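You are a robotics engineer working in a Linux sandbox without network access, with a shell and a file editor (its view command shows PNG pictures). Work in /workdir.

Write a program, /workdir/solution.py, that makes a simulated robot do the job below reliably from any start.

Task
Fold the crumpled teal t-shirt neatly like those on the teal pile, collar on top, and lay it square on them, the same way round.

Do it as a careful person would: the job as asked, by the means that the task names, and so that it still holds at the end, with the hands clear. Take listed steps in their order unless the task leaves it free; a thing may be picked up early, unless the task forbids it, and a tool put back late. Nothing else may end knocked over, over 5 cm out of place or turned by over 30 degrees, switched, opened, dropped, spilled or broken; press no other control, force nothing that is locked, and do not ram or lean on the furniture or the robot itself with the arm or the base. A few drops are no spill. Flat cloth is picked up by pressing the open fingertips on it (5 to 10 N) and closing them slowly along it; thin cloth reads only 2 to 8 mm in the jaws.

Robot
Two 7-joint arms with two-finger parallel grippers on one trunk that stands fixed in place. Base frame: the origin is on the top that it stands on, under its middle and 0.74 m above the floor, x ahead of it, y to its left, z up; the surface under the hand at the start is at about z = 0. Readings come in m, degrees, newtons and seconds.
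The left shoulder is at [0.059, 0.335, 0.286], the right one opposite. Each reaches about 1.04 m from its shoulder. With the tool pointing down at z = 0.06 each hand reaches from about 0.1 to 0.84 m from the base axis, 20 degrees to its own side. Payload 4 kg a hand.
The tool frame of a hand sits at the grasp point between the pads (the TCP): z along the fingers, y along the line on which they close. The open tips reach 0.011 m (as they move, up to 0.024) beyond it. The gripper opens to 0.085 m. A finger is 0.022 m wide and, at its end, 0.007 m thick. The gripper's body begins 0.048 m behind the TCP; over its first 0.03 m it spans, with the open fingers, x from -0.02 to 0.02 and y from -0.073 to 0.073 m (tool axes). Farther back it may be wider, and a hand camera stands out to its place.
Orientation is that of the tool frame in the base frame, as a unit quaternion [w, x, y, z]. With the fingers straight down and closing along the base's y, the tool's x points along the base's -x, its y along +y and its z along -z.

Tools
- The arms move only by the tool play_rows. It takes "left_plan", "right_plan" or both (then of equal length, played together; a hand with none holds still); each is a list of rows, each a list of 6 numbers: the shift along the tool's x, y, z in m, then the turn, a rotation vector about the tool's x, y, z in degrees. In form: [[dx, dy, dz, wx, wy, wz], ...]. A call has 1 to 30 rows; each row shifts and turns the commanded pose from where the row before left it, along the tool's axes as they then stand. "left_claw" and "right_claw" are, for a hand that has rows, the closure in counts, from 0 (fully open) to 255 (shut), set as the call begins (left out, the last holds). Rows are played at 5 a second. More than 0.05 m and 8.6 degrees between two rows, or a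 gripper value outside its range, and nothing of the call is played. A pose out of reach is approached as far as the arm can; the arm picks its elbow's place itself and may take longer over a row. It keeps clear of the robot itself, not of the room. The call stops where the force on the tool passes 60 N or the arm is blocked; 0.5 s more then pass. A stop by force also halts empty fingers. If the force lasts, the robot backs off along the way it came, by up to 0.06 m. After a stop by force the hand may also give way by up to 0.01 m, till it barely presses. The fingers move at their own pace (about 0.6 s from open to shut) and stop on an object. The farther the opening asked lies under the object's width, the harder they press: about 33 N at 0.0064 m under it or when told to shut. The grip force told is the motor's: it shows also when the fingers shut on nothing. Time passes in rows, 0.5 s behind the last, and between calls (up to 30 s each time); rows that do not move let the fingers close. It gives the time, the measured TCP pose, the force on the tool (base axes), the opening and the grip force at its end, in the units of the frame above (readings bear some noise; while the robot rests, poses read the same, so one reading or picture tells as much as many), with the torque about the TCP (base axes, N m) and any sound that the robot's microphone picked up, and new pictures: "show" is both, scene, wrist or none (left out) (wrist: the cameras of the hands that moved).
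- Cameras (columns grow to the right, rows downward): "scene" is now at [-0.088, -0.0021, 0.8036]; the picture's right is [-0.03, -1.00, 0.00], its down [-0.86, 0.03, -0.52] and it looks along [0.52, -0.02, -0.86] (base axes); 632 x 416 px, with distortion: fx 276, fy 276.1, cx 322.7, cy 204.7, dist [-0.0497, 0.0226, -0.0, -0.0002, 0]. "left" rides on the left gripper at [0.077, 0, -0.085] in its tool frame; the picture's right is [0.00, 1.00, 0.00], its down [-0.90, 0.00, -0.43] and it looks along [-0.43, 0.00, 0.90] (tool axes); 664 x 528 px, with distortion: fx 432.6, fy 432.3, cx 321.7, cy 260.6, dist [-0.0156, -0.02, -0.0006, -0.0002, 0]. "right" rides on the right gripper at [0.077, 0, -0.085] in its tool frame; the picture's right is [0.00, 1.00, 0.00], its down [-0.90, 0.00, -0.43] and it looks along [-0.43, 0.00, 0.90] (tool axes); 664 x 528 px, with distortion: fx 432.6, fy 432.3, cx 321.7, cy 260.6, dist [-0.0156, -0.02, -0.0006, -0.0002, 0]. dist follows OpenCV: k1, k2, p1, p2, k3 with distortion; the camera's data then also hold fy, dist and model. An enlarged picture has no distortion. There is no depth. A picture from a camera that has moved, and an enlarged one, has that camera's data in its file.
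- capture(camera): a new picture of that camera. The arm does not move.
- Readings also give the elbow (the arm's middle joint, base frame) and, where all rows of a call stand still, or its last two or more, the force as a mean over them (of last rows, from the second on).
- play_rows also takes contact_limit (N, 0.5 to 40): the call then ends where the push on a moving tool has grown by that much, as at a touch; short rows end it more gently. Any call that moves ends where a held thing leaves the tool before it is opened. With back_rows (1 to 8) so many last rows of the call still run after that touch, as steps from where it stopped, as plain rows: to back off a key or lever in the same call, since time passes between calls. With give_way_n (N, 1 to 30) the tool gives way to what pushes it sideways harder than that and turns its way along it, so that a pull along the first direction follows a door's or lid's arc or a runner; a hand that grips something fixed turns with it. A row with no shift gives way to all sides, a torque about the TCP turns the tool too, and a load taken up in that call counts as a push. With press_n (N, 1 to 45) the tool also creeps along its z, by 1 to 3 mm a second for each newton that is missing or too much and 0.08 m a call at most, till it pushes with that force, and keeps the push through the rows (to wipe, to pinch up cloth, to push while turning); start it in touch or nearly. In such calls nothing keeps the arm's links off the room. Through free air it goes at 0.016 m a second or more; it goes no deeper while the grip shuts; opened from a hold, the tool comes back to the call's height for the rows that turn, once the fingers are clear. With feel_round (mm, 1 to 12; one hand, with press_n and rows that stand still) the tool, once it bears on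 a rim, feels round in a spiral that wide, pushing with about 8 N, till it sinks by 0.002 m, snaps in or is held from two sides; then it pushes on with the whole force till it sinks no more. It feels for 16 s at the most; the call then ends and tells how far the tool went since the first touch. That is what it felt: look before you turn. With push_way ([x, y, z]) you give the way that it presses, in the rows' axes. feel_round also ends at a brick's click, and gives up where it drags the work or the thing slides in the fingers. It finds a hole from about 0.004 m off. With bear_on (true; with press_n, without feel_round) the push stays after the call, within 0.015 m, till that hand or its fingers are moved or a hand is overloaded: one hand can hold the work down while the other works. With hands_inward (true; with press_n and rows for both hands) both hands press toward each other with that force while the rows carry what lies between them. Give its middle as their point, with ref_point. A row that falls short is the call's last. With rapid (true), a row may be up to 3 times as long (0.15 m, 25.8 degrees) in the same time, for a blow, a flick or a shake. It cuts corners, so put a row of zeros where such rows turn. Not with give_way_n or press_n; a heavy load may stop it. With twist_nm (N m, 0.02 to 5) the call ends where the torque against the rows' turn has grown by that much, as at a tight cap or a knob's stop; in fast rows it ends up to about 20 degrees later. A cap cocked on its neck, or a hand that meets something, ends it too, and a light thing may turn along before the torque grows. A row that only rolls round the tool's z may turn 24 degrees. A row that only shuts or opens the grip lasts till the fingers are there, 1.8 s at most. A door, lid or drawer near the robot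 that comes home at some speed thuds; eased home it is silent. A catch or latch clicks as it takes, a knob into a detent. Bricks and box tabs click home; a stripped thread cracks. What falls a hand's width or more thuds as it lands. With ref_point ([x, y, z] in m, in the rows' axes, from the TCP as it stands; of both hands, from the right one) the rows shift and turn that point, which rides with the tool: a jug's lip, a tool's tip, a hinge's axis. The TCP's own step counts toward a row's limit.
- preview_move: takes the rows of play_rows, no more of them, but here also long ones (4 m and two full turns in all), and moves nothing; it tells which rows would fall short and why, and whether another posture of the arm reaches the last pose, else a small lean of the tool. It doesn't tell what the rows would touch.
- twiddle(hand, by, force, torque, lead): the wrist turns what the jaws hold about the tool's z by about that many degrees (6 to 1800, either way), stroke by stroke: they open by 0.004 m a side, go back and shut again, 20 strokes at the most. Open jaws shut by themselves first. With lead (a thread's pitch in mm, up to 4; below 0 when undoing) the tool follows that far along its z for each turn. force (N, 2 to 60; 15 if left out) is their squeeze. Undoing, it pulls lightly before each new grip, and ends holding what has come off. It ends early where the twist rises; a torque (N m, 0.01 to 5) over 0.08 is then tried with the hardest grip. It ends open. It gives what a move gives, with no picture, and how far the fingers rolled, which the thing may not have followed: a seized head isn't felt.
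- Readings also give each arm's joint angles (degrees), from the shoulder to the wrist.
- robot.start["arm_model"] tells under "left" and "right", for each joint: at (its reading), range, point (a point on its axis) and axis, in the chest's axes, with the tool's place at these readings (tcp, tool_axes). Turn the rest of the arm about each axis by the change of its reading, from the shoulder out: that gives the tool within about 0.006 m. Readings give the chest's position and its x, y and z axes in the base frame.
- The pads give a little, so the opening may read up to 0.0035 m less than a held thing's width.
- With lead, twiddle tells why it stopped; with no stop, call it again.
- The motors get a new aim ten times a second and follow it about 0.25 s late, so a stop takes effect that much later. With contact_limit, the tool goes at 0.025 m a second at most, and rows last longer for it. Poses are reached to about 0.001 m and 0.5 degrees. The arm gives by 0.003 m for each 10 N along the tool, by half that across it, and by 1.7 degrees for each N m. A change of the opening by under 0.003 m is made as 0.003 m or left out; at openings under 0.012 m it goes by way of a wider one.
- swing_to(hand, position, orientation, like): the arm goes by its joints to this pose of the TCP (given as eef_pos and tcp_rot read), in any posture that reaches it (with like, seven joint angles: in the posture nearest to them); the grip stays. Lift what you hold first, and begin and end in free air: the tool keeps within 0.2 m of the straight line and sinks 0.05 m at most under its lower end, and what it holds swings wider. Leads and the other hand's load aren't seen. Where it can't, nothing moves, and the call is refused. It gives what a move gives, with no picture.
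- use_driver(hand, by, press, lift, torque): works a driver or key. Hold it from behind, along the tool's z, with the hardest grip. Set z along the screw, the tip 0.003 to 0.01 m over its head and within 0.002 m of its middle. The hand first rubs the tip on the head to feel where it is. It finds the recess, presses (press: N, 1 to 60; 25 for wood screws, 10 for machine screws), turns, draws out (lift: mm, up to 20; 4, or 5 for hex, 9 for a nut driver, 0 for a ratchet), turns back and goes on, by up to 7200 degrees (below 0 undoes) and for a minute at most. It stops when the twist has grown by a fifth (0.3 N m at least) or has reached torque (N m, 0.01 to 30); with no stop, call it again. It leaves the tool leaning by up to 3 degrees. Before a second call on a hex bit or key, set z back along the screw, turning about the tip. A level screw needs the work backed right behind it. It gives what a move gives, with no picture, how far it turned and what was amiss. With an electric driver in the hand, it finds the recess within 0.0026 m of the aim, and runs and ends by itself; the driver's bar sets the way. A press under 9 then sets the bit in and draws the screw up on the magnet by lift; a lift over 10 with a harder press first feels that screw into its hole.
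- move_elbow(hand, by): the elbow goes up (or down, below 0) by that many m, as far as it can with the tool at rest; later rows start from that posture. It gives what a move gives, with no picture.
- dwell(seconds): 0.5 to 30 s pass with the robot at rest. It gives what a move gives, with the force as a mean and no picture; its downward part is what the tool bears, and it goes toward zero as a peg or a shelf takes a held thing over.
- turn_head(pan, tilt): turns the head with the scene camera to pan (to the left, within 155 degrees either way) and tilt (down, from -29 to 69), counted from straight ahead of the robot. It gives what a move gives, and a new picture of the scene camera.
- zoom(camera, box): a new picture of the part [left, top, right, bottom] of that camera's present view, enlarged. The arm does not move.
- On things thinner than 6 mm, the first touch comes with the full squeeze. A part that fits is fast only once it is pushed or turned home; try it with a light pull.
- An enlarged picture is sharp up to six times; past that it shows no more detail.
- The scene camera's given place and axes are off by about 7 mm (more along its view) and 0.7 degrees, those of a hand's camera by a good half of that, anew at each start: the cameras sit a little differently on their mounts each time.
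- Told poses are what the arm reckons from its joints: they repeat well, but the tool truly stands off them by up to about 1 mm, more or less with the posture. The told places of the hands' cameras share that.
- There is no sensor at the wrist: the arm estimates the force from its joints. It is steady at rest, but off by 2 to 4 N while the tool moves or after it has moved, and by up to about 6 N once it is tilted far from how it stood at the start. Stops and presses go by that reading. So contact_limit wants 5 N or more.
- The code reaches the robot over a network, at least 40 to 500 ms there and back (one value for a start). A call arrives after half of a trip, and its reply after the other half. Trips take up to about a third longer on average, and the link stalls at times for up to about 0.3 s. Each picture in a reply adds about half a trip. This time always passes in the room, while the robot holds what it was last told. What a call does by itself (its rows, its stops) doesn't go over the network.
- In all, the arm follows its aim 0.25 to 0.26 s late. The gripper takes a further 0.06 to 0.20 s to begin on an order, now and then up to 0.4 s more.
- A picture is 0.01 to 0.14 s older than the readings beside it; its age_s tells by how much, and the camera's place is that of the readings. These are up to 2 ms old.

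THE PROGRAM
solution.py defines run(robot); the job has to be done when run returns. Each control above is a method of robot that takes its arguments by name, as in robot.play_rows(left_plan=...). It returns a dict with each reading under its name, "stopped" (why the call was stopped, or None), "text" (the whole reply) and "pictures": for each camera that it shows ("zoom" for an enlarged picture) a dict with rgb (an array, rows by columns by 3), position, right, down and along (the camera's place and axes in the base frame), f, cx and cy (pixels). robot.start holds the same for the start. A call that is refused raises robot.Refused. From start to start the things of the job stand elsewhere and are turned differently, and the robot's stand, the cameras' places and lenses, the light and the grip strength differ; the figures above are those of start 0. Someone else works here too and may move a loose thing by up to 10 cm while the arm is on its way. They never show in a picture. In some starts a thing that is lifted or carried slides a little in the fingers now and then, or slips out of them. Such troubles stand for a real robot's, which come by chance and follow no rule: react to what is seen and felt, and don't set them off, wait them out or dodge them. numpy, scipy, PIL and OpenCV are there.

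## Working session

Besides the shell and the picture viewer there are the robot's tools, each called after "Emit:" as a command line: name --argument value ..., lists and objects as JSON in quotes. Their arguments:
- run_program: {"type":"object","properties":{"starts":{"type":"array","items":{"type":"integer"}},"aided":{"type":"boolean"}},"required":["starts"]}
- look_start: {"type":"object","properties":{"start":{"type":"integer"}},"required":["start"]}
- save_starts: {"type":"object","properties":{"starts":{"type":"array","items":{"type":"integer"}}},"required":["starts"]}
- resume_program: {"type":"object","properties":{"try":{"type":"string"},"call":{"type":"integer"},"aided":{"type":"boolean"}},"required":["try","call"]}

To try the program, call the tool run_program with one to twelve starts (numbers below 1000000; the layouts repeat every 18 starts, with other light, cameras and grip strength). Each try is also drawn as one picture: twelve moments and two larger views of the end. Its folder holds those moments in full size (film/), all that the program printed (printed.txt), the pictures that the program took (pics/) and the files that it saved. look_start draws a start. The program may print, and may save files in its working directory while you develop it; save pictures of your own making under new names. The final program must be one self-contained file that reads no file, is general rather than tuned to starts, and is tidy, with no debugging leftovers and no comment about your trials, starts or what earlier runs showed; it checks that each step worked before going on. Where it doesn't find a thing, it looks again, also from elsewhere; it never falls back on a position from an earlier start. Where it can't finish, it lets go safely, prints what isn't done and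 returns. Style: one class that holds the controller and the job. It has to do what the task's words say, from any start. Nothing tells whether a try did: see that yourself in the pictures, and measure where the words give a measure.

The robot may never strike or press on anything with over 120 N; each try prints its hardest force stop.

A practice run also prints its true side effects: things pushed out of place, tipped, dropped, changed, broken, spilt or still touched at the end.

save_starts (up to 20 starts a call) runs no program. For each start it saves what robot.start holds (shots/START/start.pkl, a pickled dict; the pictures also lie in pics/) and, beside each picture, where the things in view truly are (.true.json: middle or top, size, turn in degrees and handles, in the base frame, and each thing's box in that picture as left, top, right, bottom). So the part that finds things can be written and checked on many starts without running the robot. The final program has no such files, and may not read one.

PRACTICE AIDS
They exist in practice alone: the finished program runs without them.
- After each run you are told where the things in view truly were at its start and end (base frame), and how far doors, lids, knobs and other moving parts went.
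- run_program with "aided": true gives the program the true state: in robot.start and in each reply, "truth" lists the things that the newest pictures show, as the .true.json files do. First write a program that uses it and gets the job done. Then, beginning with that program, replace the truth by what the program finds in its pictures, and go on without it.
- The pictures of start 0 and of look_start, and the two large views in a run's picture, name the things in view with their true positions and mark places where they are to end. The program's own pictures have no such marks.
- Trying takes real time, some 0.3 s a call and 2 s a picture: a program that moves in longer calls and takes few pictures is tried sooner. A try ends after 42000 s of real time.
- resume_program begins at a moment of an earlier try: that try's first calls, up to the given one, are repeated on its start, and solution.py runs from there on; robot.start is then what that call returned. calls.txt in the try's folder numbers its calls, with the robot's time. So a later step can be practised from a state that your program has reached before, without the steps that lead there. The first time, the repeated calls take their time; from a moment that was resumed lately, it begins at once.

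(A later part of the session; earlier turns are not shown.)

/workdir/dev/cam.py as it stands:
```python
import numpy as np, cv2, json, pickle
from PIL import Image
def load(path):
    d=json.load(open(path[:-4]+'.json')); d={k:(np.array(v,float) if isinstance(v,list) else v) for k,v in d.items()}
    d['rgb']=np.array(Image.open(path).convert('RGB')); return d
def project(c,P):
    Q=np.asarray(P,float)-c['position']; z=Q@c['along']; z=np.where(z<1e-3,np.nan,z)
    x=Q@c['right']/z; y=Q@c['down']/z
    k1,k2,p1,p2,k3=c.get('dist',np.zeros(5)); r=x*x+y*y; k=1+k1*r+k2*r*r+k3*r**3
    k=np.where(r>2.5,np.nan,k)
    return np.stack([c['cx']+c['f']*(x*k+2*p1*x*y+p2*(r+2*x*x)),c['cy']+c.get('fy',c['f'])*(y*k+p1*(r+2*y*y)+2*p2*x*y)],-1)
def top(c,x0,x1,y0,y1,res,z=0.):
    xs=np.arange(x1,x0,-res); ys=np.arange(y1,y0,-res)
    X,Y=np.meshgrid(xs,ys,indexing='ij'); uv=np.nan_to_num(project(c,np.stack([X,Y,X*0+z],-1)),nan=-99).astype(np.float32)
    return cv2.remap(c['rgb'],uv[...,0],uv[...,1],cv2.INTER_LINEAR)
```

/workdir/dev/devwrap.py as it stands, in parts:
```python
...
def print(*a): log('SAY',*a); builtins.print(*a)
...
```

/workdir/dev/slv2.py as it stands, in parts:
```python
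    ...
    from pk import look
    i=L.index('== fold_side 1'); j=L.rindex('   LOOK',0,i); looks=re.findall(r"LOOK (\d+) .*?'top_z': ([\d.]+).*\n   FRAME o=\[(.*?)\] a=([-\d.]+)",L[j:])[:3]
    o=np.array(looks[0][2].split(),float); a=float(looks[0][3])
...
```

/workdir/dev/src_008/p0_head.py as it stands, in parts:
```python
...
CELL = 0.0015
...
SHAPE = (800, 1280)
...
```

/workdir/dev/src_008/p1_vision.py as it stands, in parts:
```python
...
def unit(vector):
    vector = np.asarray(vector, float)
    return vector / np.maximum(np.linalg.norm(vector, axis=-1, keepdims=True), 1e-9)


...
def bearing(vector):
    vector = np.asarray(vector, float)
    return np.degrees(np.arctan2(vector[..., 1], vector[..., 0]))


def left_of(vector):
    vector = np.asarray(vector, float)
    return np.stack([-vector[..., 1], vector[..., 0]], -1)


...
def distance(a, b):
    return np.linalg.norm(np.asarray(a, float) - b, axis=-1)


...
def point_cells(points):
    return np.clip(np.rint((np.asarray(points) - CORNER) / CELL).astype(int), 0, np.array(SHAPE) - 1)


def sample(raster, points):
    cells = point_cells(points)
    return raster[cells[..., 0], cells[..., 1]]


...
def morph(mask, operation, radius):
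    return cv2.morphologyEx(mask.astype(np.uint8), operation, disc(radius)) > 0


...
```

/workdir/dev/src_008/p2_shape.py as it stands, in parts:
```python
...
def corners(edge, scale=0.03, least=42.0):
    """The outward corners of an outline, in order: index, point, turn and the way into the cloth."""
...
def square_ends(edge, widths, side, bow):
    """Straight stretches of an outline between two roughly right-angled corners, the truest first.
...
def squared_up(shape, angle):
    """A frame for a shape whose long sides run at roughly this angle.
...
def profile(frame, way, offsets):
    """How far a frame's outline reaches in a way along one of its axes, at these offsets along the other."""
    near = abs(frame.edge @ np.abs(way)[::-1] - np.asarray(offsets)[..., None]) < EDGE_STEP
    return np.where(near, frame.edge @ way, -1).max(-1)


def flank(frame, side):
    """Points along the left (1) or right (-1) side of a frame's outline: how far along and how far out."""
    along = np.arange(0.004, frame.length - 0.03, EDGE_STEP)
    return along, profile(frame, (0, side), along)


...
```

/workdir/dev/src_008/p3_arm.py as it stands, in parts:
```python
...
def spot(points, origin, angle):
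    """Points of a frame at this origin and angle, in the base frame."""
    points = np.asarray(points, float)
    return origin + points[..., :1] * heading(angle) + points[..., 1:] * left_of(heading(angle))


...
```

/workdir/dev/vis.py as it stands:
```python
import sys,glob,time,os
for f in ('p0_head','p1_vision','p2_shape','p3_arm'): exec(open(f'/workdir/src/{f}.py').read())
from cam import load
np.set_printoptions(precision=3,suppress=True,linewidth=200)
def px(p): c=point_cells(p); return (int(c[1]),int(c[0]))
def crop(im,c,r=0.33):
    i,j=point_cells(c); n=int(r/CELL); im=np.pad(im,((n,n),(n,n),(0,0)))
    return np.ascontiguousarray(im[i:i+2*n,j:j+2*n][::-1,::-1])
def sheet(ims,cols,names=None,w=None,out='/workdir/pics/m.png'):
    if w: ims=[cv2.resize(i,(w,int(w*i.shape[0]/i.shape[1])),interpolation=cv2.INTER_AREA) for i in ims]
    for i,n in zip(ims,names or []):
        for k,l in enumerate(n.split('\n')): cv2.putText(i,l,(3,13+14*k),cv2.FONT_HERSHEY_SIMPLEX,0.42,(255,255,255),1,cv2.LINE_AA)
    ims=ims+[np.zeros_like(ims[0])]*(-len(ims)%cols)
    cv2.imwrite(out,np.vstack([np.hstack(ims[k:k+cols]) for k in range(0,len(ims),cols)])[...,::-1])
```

View /workdir/pics/m.png

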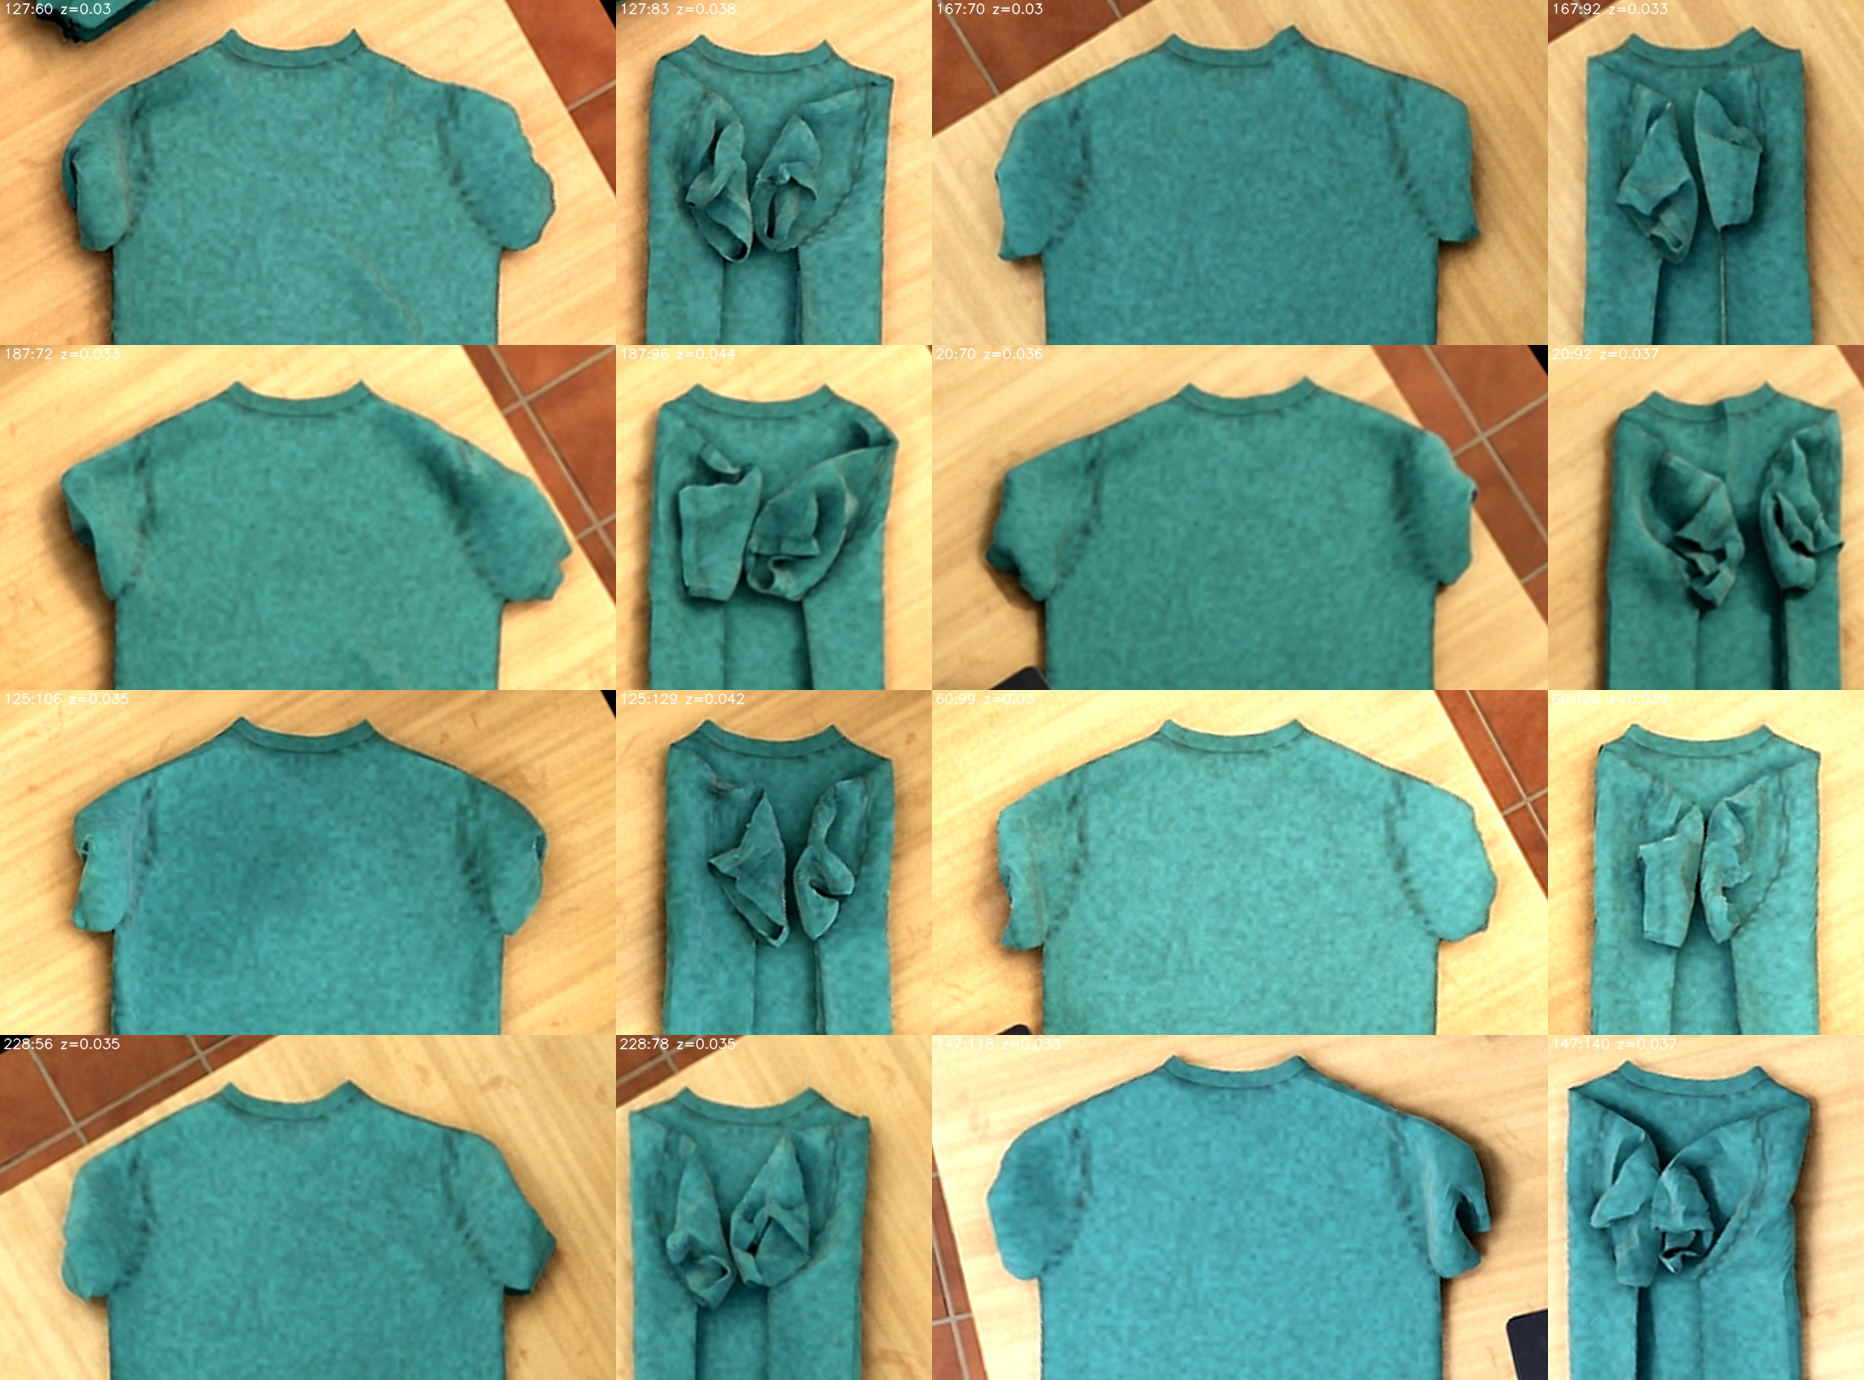

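```bash
cd /workdir/dev; cat > t_slv.py <<'E'
import pickle
from vis import *
from types import SimpleNamespace
D=pickle.load(open('dset.pkl','rb'))
for k,v in D.items():
    if v['step']!='spread_by_hem': continue
    T=v['truth']; N=np.array(v['neck']); a=bearing(N-T[:2].mean(0))
    try: F=squared_up(SimpleNamespace(edge=v['edge']),a)
    except Exception as e: continue
    loc=lambda P:spot(np.array(P)-F.origin,0,-F.angle)
    t=loc(T[2:]); t=t[np.argsort(-t[:,1])]
    print(k,f'L={F.length:.3f} W={F.width:.3f}','tips(from top)',np.c_[F.length-t[:,0],t[:,1]].round(3).tolist(),'top@.10/.125/.15',[(1000*(F.length-profile(F,(1,0),s*np.array([.1,.125,.15])))).round().astype(int).tolist() for s in(1,-1)],'out',[round(flank(F,s)[1].max(),3) for s in(1,-1)])
E
python3 t_slv.py
```

```text
006:0:59 L=0.413 W=0.309 tips(from top) [[0.151, 0.145], [0.16, -0.193]] top@.10/.125/.15 [[33, 87, 134], [32, 55, 80]] out [np.float64(0.157), np.float64(0.225)]
006:0:70 L=0.414 W=0.316 tips(from top) [[0.141, 0.184], [0.133, -0.18]] top@.10/.125/.15 [[33, 58, 81], [29, 42, 57]] out [np.float64(0.192), np.float64(0.212)]
006:0:81 L=0.414 W=0.317 tips(from top) [[0.148, 0.183], [0.128, -0.176]] top@.10/.125/.15 [[28, 48, 68], [27, 40, 54]] out [np.float64(0.191), np.float64(0.212)]
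006:117:49 L=0.395 W=0.294 tips(from top) [[0.135, 0.157], [0.15, -0.17]] top@.10/.125/.15 [[58, 90, 105], [61, 81, 114]] out [np.float64(0.173), np.float64(0.187)]
006:136:61 L=0.424 W=0.317 tips(from top) [[0.127, 0.157], [0.125, -0.156]] top@.10/.125/.15 [[25, 37, 51], [31, 42, 56]] out [np.float64(0.208), np.float64(0.21)]
006:155:49 L=0.404 W=0.316 tips(from top) [[0.09, 0.227], [0.115, -0.215]] top@.10/.125/.15 [[25, 40, 57], [32, 43, 55]] out [np.float64(0.234), np.float64(0.226)]
006:39:62 L=0.436 W=0.313 tips(from top) [[0.138, 0.149], [0.125, -0.197]] top@.10/.125/.15 [[27, 40, 54], [29, 45, 68]] out [np.float64(0.197), np.float64(0.208)]
006:79:59 L=0.426 W=0.312 tips(from top) [[0.132, 0.166], [0.121, -0.179]] top@.10/.125/.15 [[22, 35, 48], [30, 39, 50]] out [np.float64(0.201), np.float64(0.214)]
008:125:106 L=0.428 W=0.317 tips(from top) [[0.129, 0.159], [0.144, -0.171]] top@.10/.125/.15 [[29, 41, 51], [29, 40, 53]] out [np.float64(0.19), np.float64(0.195)]
008:127:60 L=0.425 W=0.312 tips(from top) [[0.146, 0.186], [0.109, -0.165]] top@.10/.125/.15 [[22, 37, 47], [38, 44, 51]] out [np.float64(0.198), np.float64(0.201)]
008:147:60 L=0.410 W=0.309 tips(from top) [[0.086, 0.211], [0.14, -0.199]] top@.10/.125/.15 [[31, 49, 77], [37, 63, 86]] out [np.float64(0.223), np.float64(0.207)]
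008:147:89 L=0.439 W=0.312 tips(from top) [[0.128, 0.23], [0.089, -0.222]] top@.10/.125/.15 [[25, 37, 53], [30, 38, 46]] out [np.float64(0.247), np.float64(0.23)]
008:147:118 L=0.433 W=0.327 tips(from top) [[0.134, 0.168], [0.129, -0.194]] top@.10/.125/.15 [[22, 34, 46], [29, 42, 51]] out [np.float64(0.207), np.float64(0.202)]
008:167:70 L=0.429 W=0.311 tips(from top) [[0.143, 0.165], [0.109, -0.15]] top@.10/.125/.15 [[29, 43, 55], [27, 36, 44]] out [np.float64(0.199), np.float64(0.192)]
008:187:72 L=0.419 W=0.310 tips(from top) [[0.102, 0.162], [0.125, -0.176]] top@.10/.125/.15 [[23, 36, 48], [30, 44, 59]] out [np.float64(0.198), np.float64(0.214)]
008:20:70 L=0.422 W=0.313 tips(from top) [[0.113, 0.169], [0.13, -0.174]] top@.10/.125/.15 [[36, 46, 55], [18, 28, 40]] out [np.float64(0.204), np.float64(0.192)]
008:208:72 L=0.431 W=0.310 tips(from top) [[0.128, 0.162], [0.12, -0.122]] top@.10/.125/.15 [[23, 34, 46], [26, 36, 48]] out [np.float64(0.195), np.float64(0.171)]
008:208:138 L=0.428 W=0.294 tips(from top) [[0.101, 0.228], [0.139, -0.154]] top@.10/.125/.15 [[31, 39, 50], [56, 101, 127]] out [np.float64(0.232), np.float64(0.182)]
008:228:56 L=0.413 W=0.319 tips(from top) [[0.147, 0.167], [0.112, -0.163]] top@.10/.125/.15 [[19, 32, 46], [30, 38, 48]] out [np.float64(0.201), np.float64(0.2)]
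008:60:72 L=0.430 W=0.310 tips(from top) [[0.12, 0.168], [0.134, -0.141]] top@.10/.125/.15 [[23, 34, 46], [27, 42, 56]] out [np.float64(0.195), np.float64(0.196)]
008:60:86 L=0.412 W=0.318 tips(from top) [[0.111, 0.165], [0.124, -0.162]] top@.10/.125/.15 [[21, 31, 42], [28, 40, 49]] out [np.float64(0.198), np.float64(0.208)]
008:60:99 L=0.425 W=0.320 tips(from top) [[0.117, 0.164], [0.114, -0.159]] top@.10/.125/.15 [[24, 34, 46], [26, 38, 47]] out [np.float64(0.196), np.float64(0.209)]
```

```bash
cd /workdir/dev; cat > t_lobe2.py <<'E'
import pickle,sys
from vis import *
D=pickle.load(open('dset.pkl','rb'))
def maskof(edge):
    m=np.zeros(SHAPE,np.uint8); cv2.fillPoly(m,[point_cells(edge)[:,::-1].astype(np.int32)],1); return m>0
ims=[];names=[]
for k,v in D.items():
    if v['step'] in ('survey','heap','line','fold_side','spread_by_hem'): continue
    if v['step']!='let_go' and (any(e.flaw<1.7 for e in square_ends(v['edge'],(0.27,0.35),0.09,0.025)) or any(e.flaw<1.6 for e in square_ends(v['edge'],(0.08,0.12),0.035,0.01))): continue
    m=maskof(v['edge']); T=v['truth']; e=v['edge']
    lab=ndimage.label(m&~morph(morph(m,cv2.MORPH_OPEN,0.06),cv2.MORPH_DILATE,0.003))[0]; A=np.bincount(lab.ravel())*CELL**2; A[0]=0
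    tips=corners(e,least=25); sc=[distance(t.point,v['centre'])+3*np.sqrt(A[sample(lab,t.point+0.003*t.inward)]) for t in tips]
    tips=[tips[i] for i in np.argsort(sc)[::-1][:3]]
    im=v['im'].copy(); i,j=v['ij']; n=220
    px=lambda p:tuple(int(x) for x in (point_cells(p)-[i-n,j-n])[::-1])
    for q,t in enumerate(T): cv2.circle(im,px(t),4,[(255,0,0),(255,0,0),(255,255,0),(255,255,0)][q],1)
    for q,t in enumerate(tips): cv2.putText(im,str(q),px(t.point),cv2.FONT_HERSHEY_SIMPLEX,0.7,(255,255,255),2)
    ims.append(cv2.resize(im[20:420,20:420],(270,270),interpolation=cv2.INTER_AREA)); names.append(k)
sheet(ims,7,names)
E
python3 t_lobe2.py
```

```text
(no output)
```

View /workdir/pics/m.png

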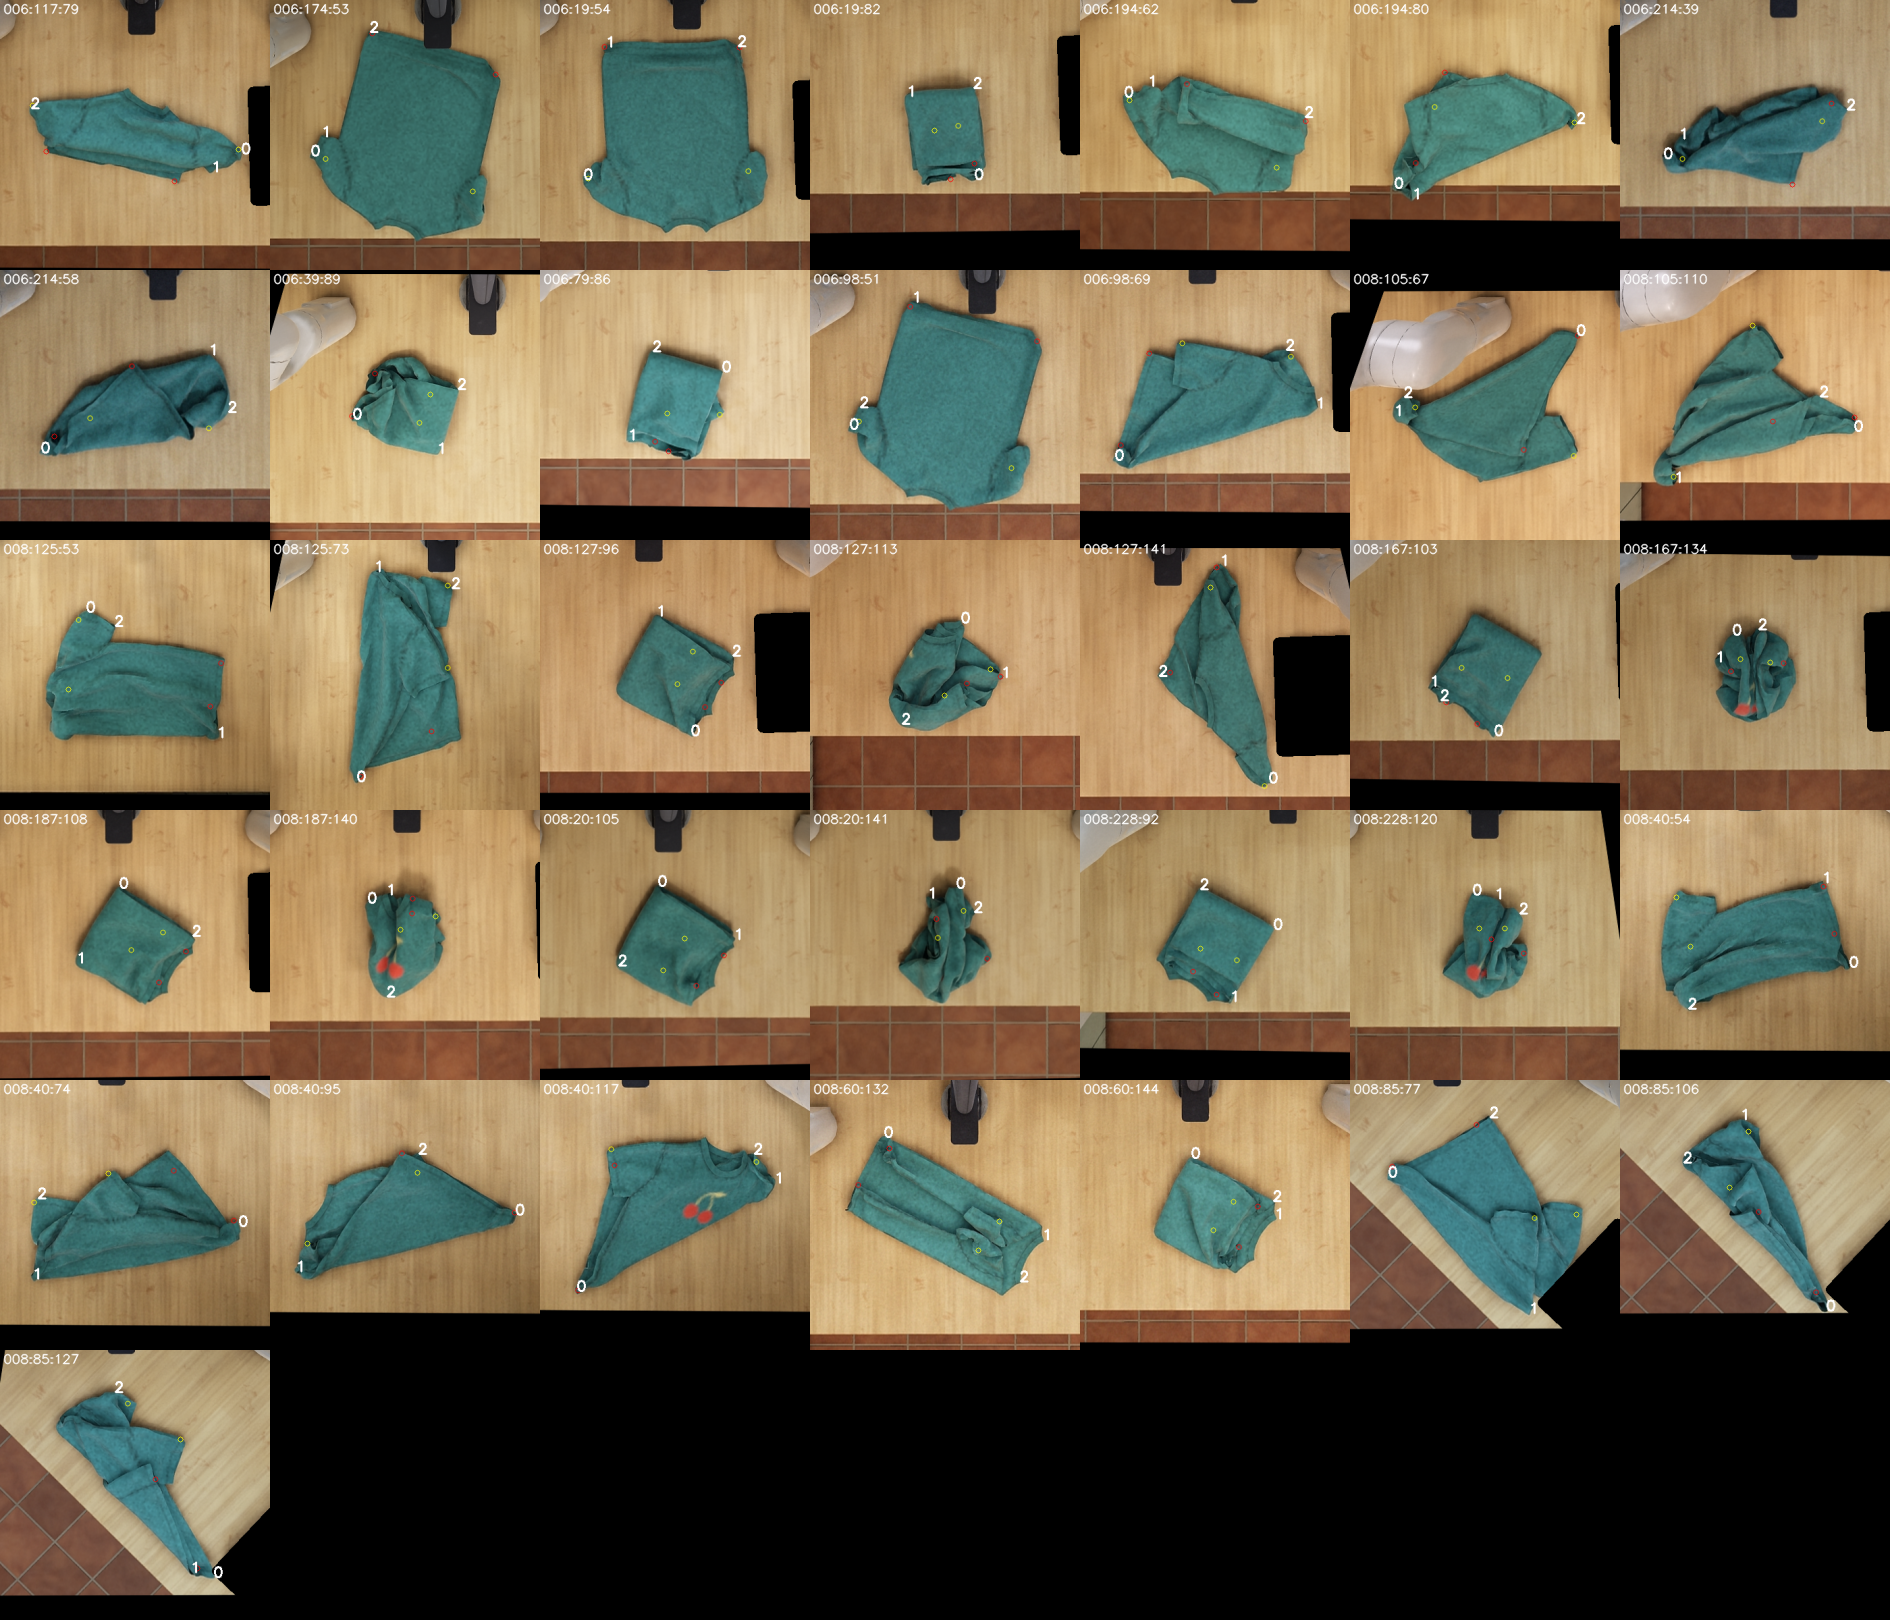

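```bash
cd /workdir/dev; cat > t_run.py <<'E'
import pickle,sys
from vis import *
D=pickle.load(open('dset.pkl','rb'))
def runs(edge,c,tol=0.005):
    out=[]
    for way in(1,-1):
        P=edge[(c.index+way*np.arange(3,100))%len(edge)]; n=8
        for n in range(8,97):
            if abs((P[:n]-P[0])@left_of(unit(P[n]-P[0]))).max()>tol: break
        out.append((distance(P[n],c.point),unit(P[n-4]-P[0])))
    return out
for k,v in D.items():
    if v['step'] in ('line','fold_side','spread_by_hem','fold_hem','let_go'): continue
    if any(e.flaw<1.7 for e in square_ends(v['edge'],(0.27,0.35),0.09,0.025)): continue
    T=v['truth']; e=v['edge']; o=[]
    for c in corners(e,least=60):
        (a,u),(b,w)=runs(e,c); ang=np.degrees(np.arccos(u@w)); d=distance(T,c.point)
        lab='HHSS'[d.argmin()] if d.min()<0.03 else 'n' if distance(v['neck'],c.point)<0.07 else '-'
        if 70<ang<110 and 0.06<min(a,b)<0.125 and max(a,b)>0.09: o.append(f'{lab}({min(a,b):.3f},{max(a,b):.2f},{ang:.0f})')
    print(k,v['step'][-6:],*o)
E
python3 t_run.py
```

```text
006:0:20 survey
006:0:37 ar_tip S(0.098,0.15,87)
006:117:20 survey
006:117:67 ar_tip S(0.098,0.20,83)
006:136:20 survey
006:136:38 ar_tip H(0.062,0.20,74) S(0.098,0.16,85)
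006:155:20 survey
006:174:21 survey
006:19:20 survey
006:194:21 survey
006:194:39 ar_tip S(0.097,0.18,86)
006:194:80 ar_tip
006:214:20 survey
006:39:21 survey
006:39:39 ar_tip S(0.098,0.13,88)
006:59:21 survey
006:59:38 ar_tip S(0.098,0.16,88)
006:79:20 survey
006:79:37 ar_tip S(0.099,0.16,87)
006:98:20 survey
006:98:69 ar_tip
008:105:23 survey
008:105:67 ar_tip S(0.087,0.20,82)
008:105:110 ar_tip S(0.085,0.09,93)
008:125:23 survey
008:125:53 ar_tip S(0.074,0.09,97) -(0.075,0.11,83) H(0.108,0.14,95)
008:125:73 ar_tip n(0.104,0.11,90)
008:127:23 survey
008:127:141 ar_tip H(0.090,0.11,108)
008:147:24 survey
008:167:23 survey
008:167:43 ar_tip S(0.098,0.16,85)
008:187:21 survey
008:187:42 ar_tip S(0.096,0.13,87)
008:20:23 survey
008:20:43 ar_tip S(0.092,0.13,91)
008:208:23 survey
008:208:44 ar_tip S(0.098,0.16,86)
008:228:23 survey
008:40:23 survey -(0.075,0.10,107)
008:40:54 ar_tip S(0.074,0.10,99) H(0.077,0.12,92)
008:40:74 ar_tip S(0.088,0.10,90) n(0.079,0.20,72) -(0.117,0.17,97)
008:40:95 ar_tip
008:40:117 ar_tip S(0.082,0.13,94)
008:60:24 survey
008:60:45 ar_tip S(0.098,0.14,87)
008:85:25 survey
008:85:77 ar_tip S(0.076,0.10,92)
008:85:106 ar_tip n(0.075,0.15,87)
008:85:127 ar_tip S(0.099,0.13,88)
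```

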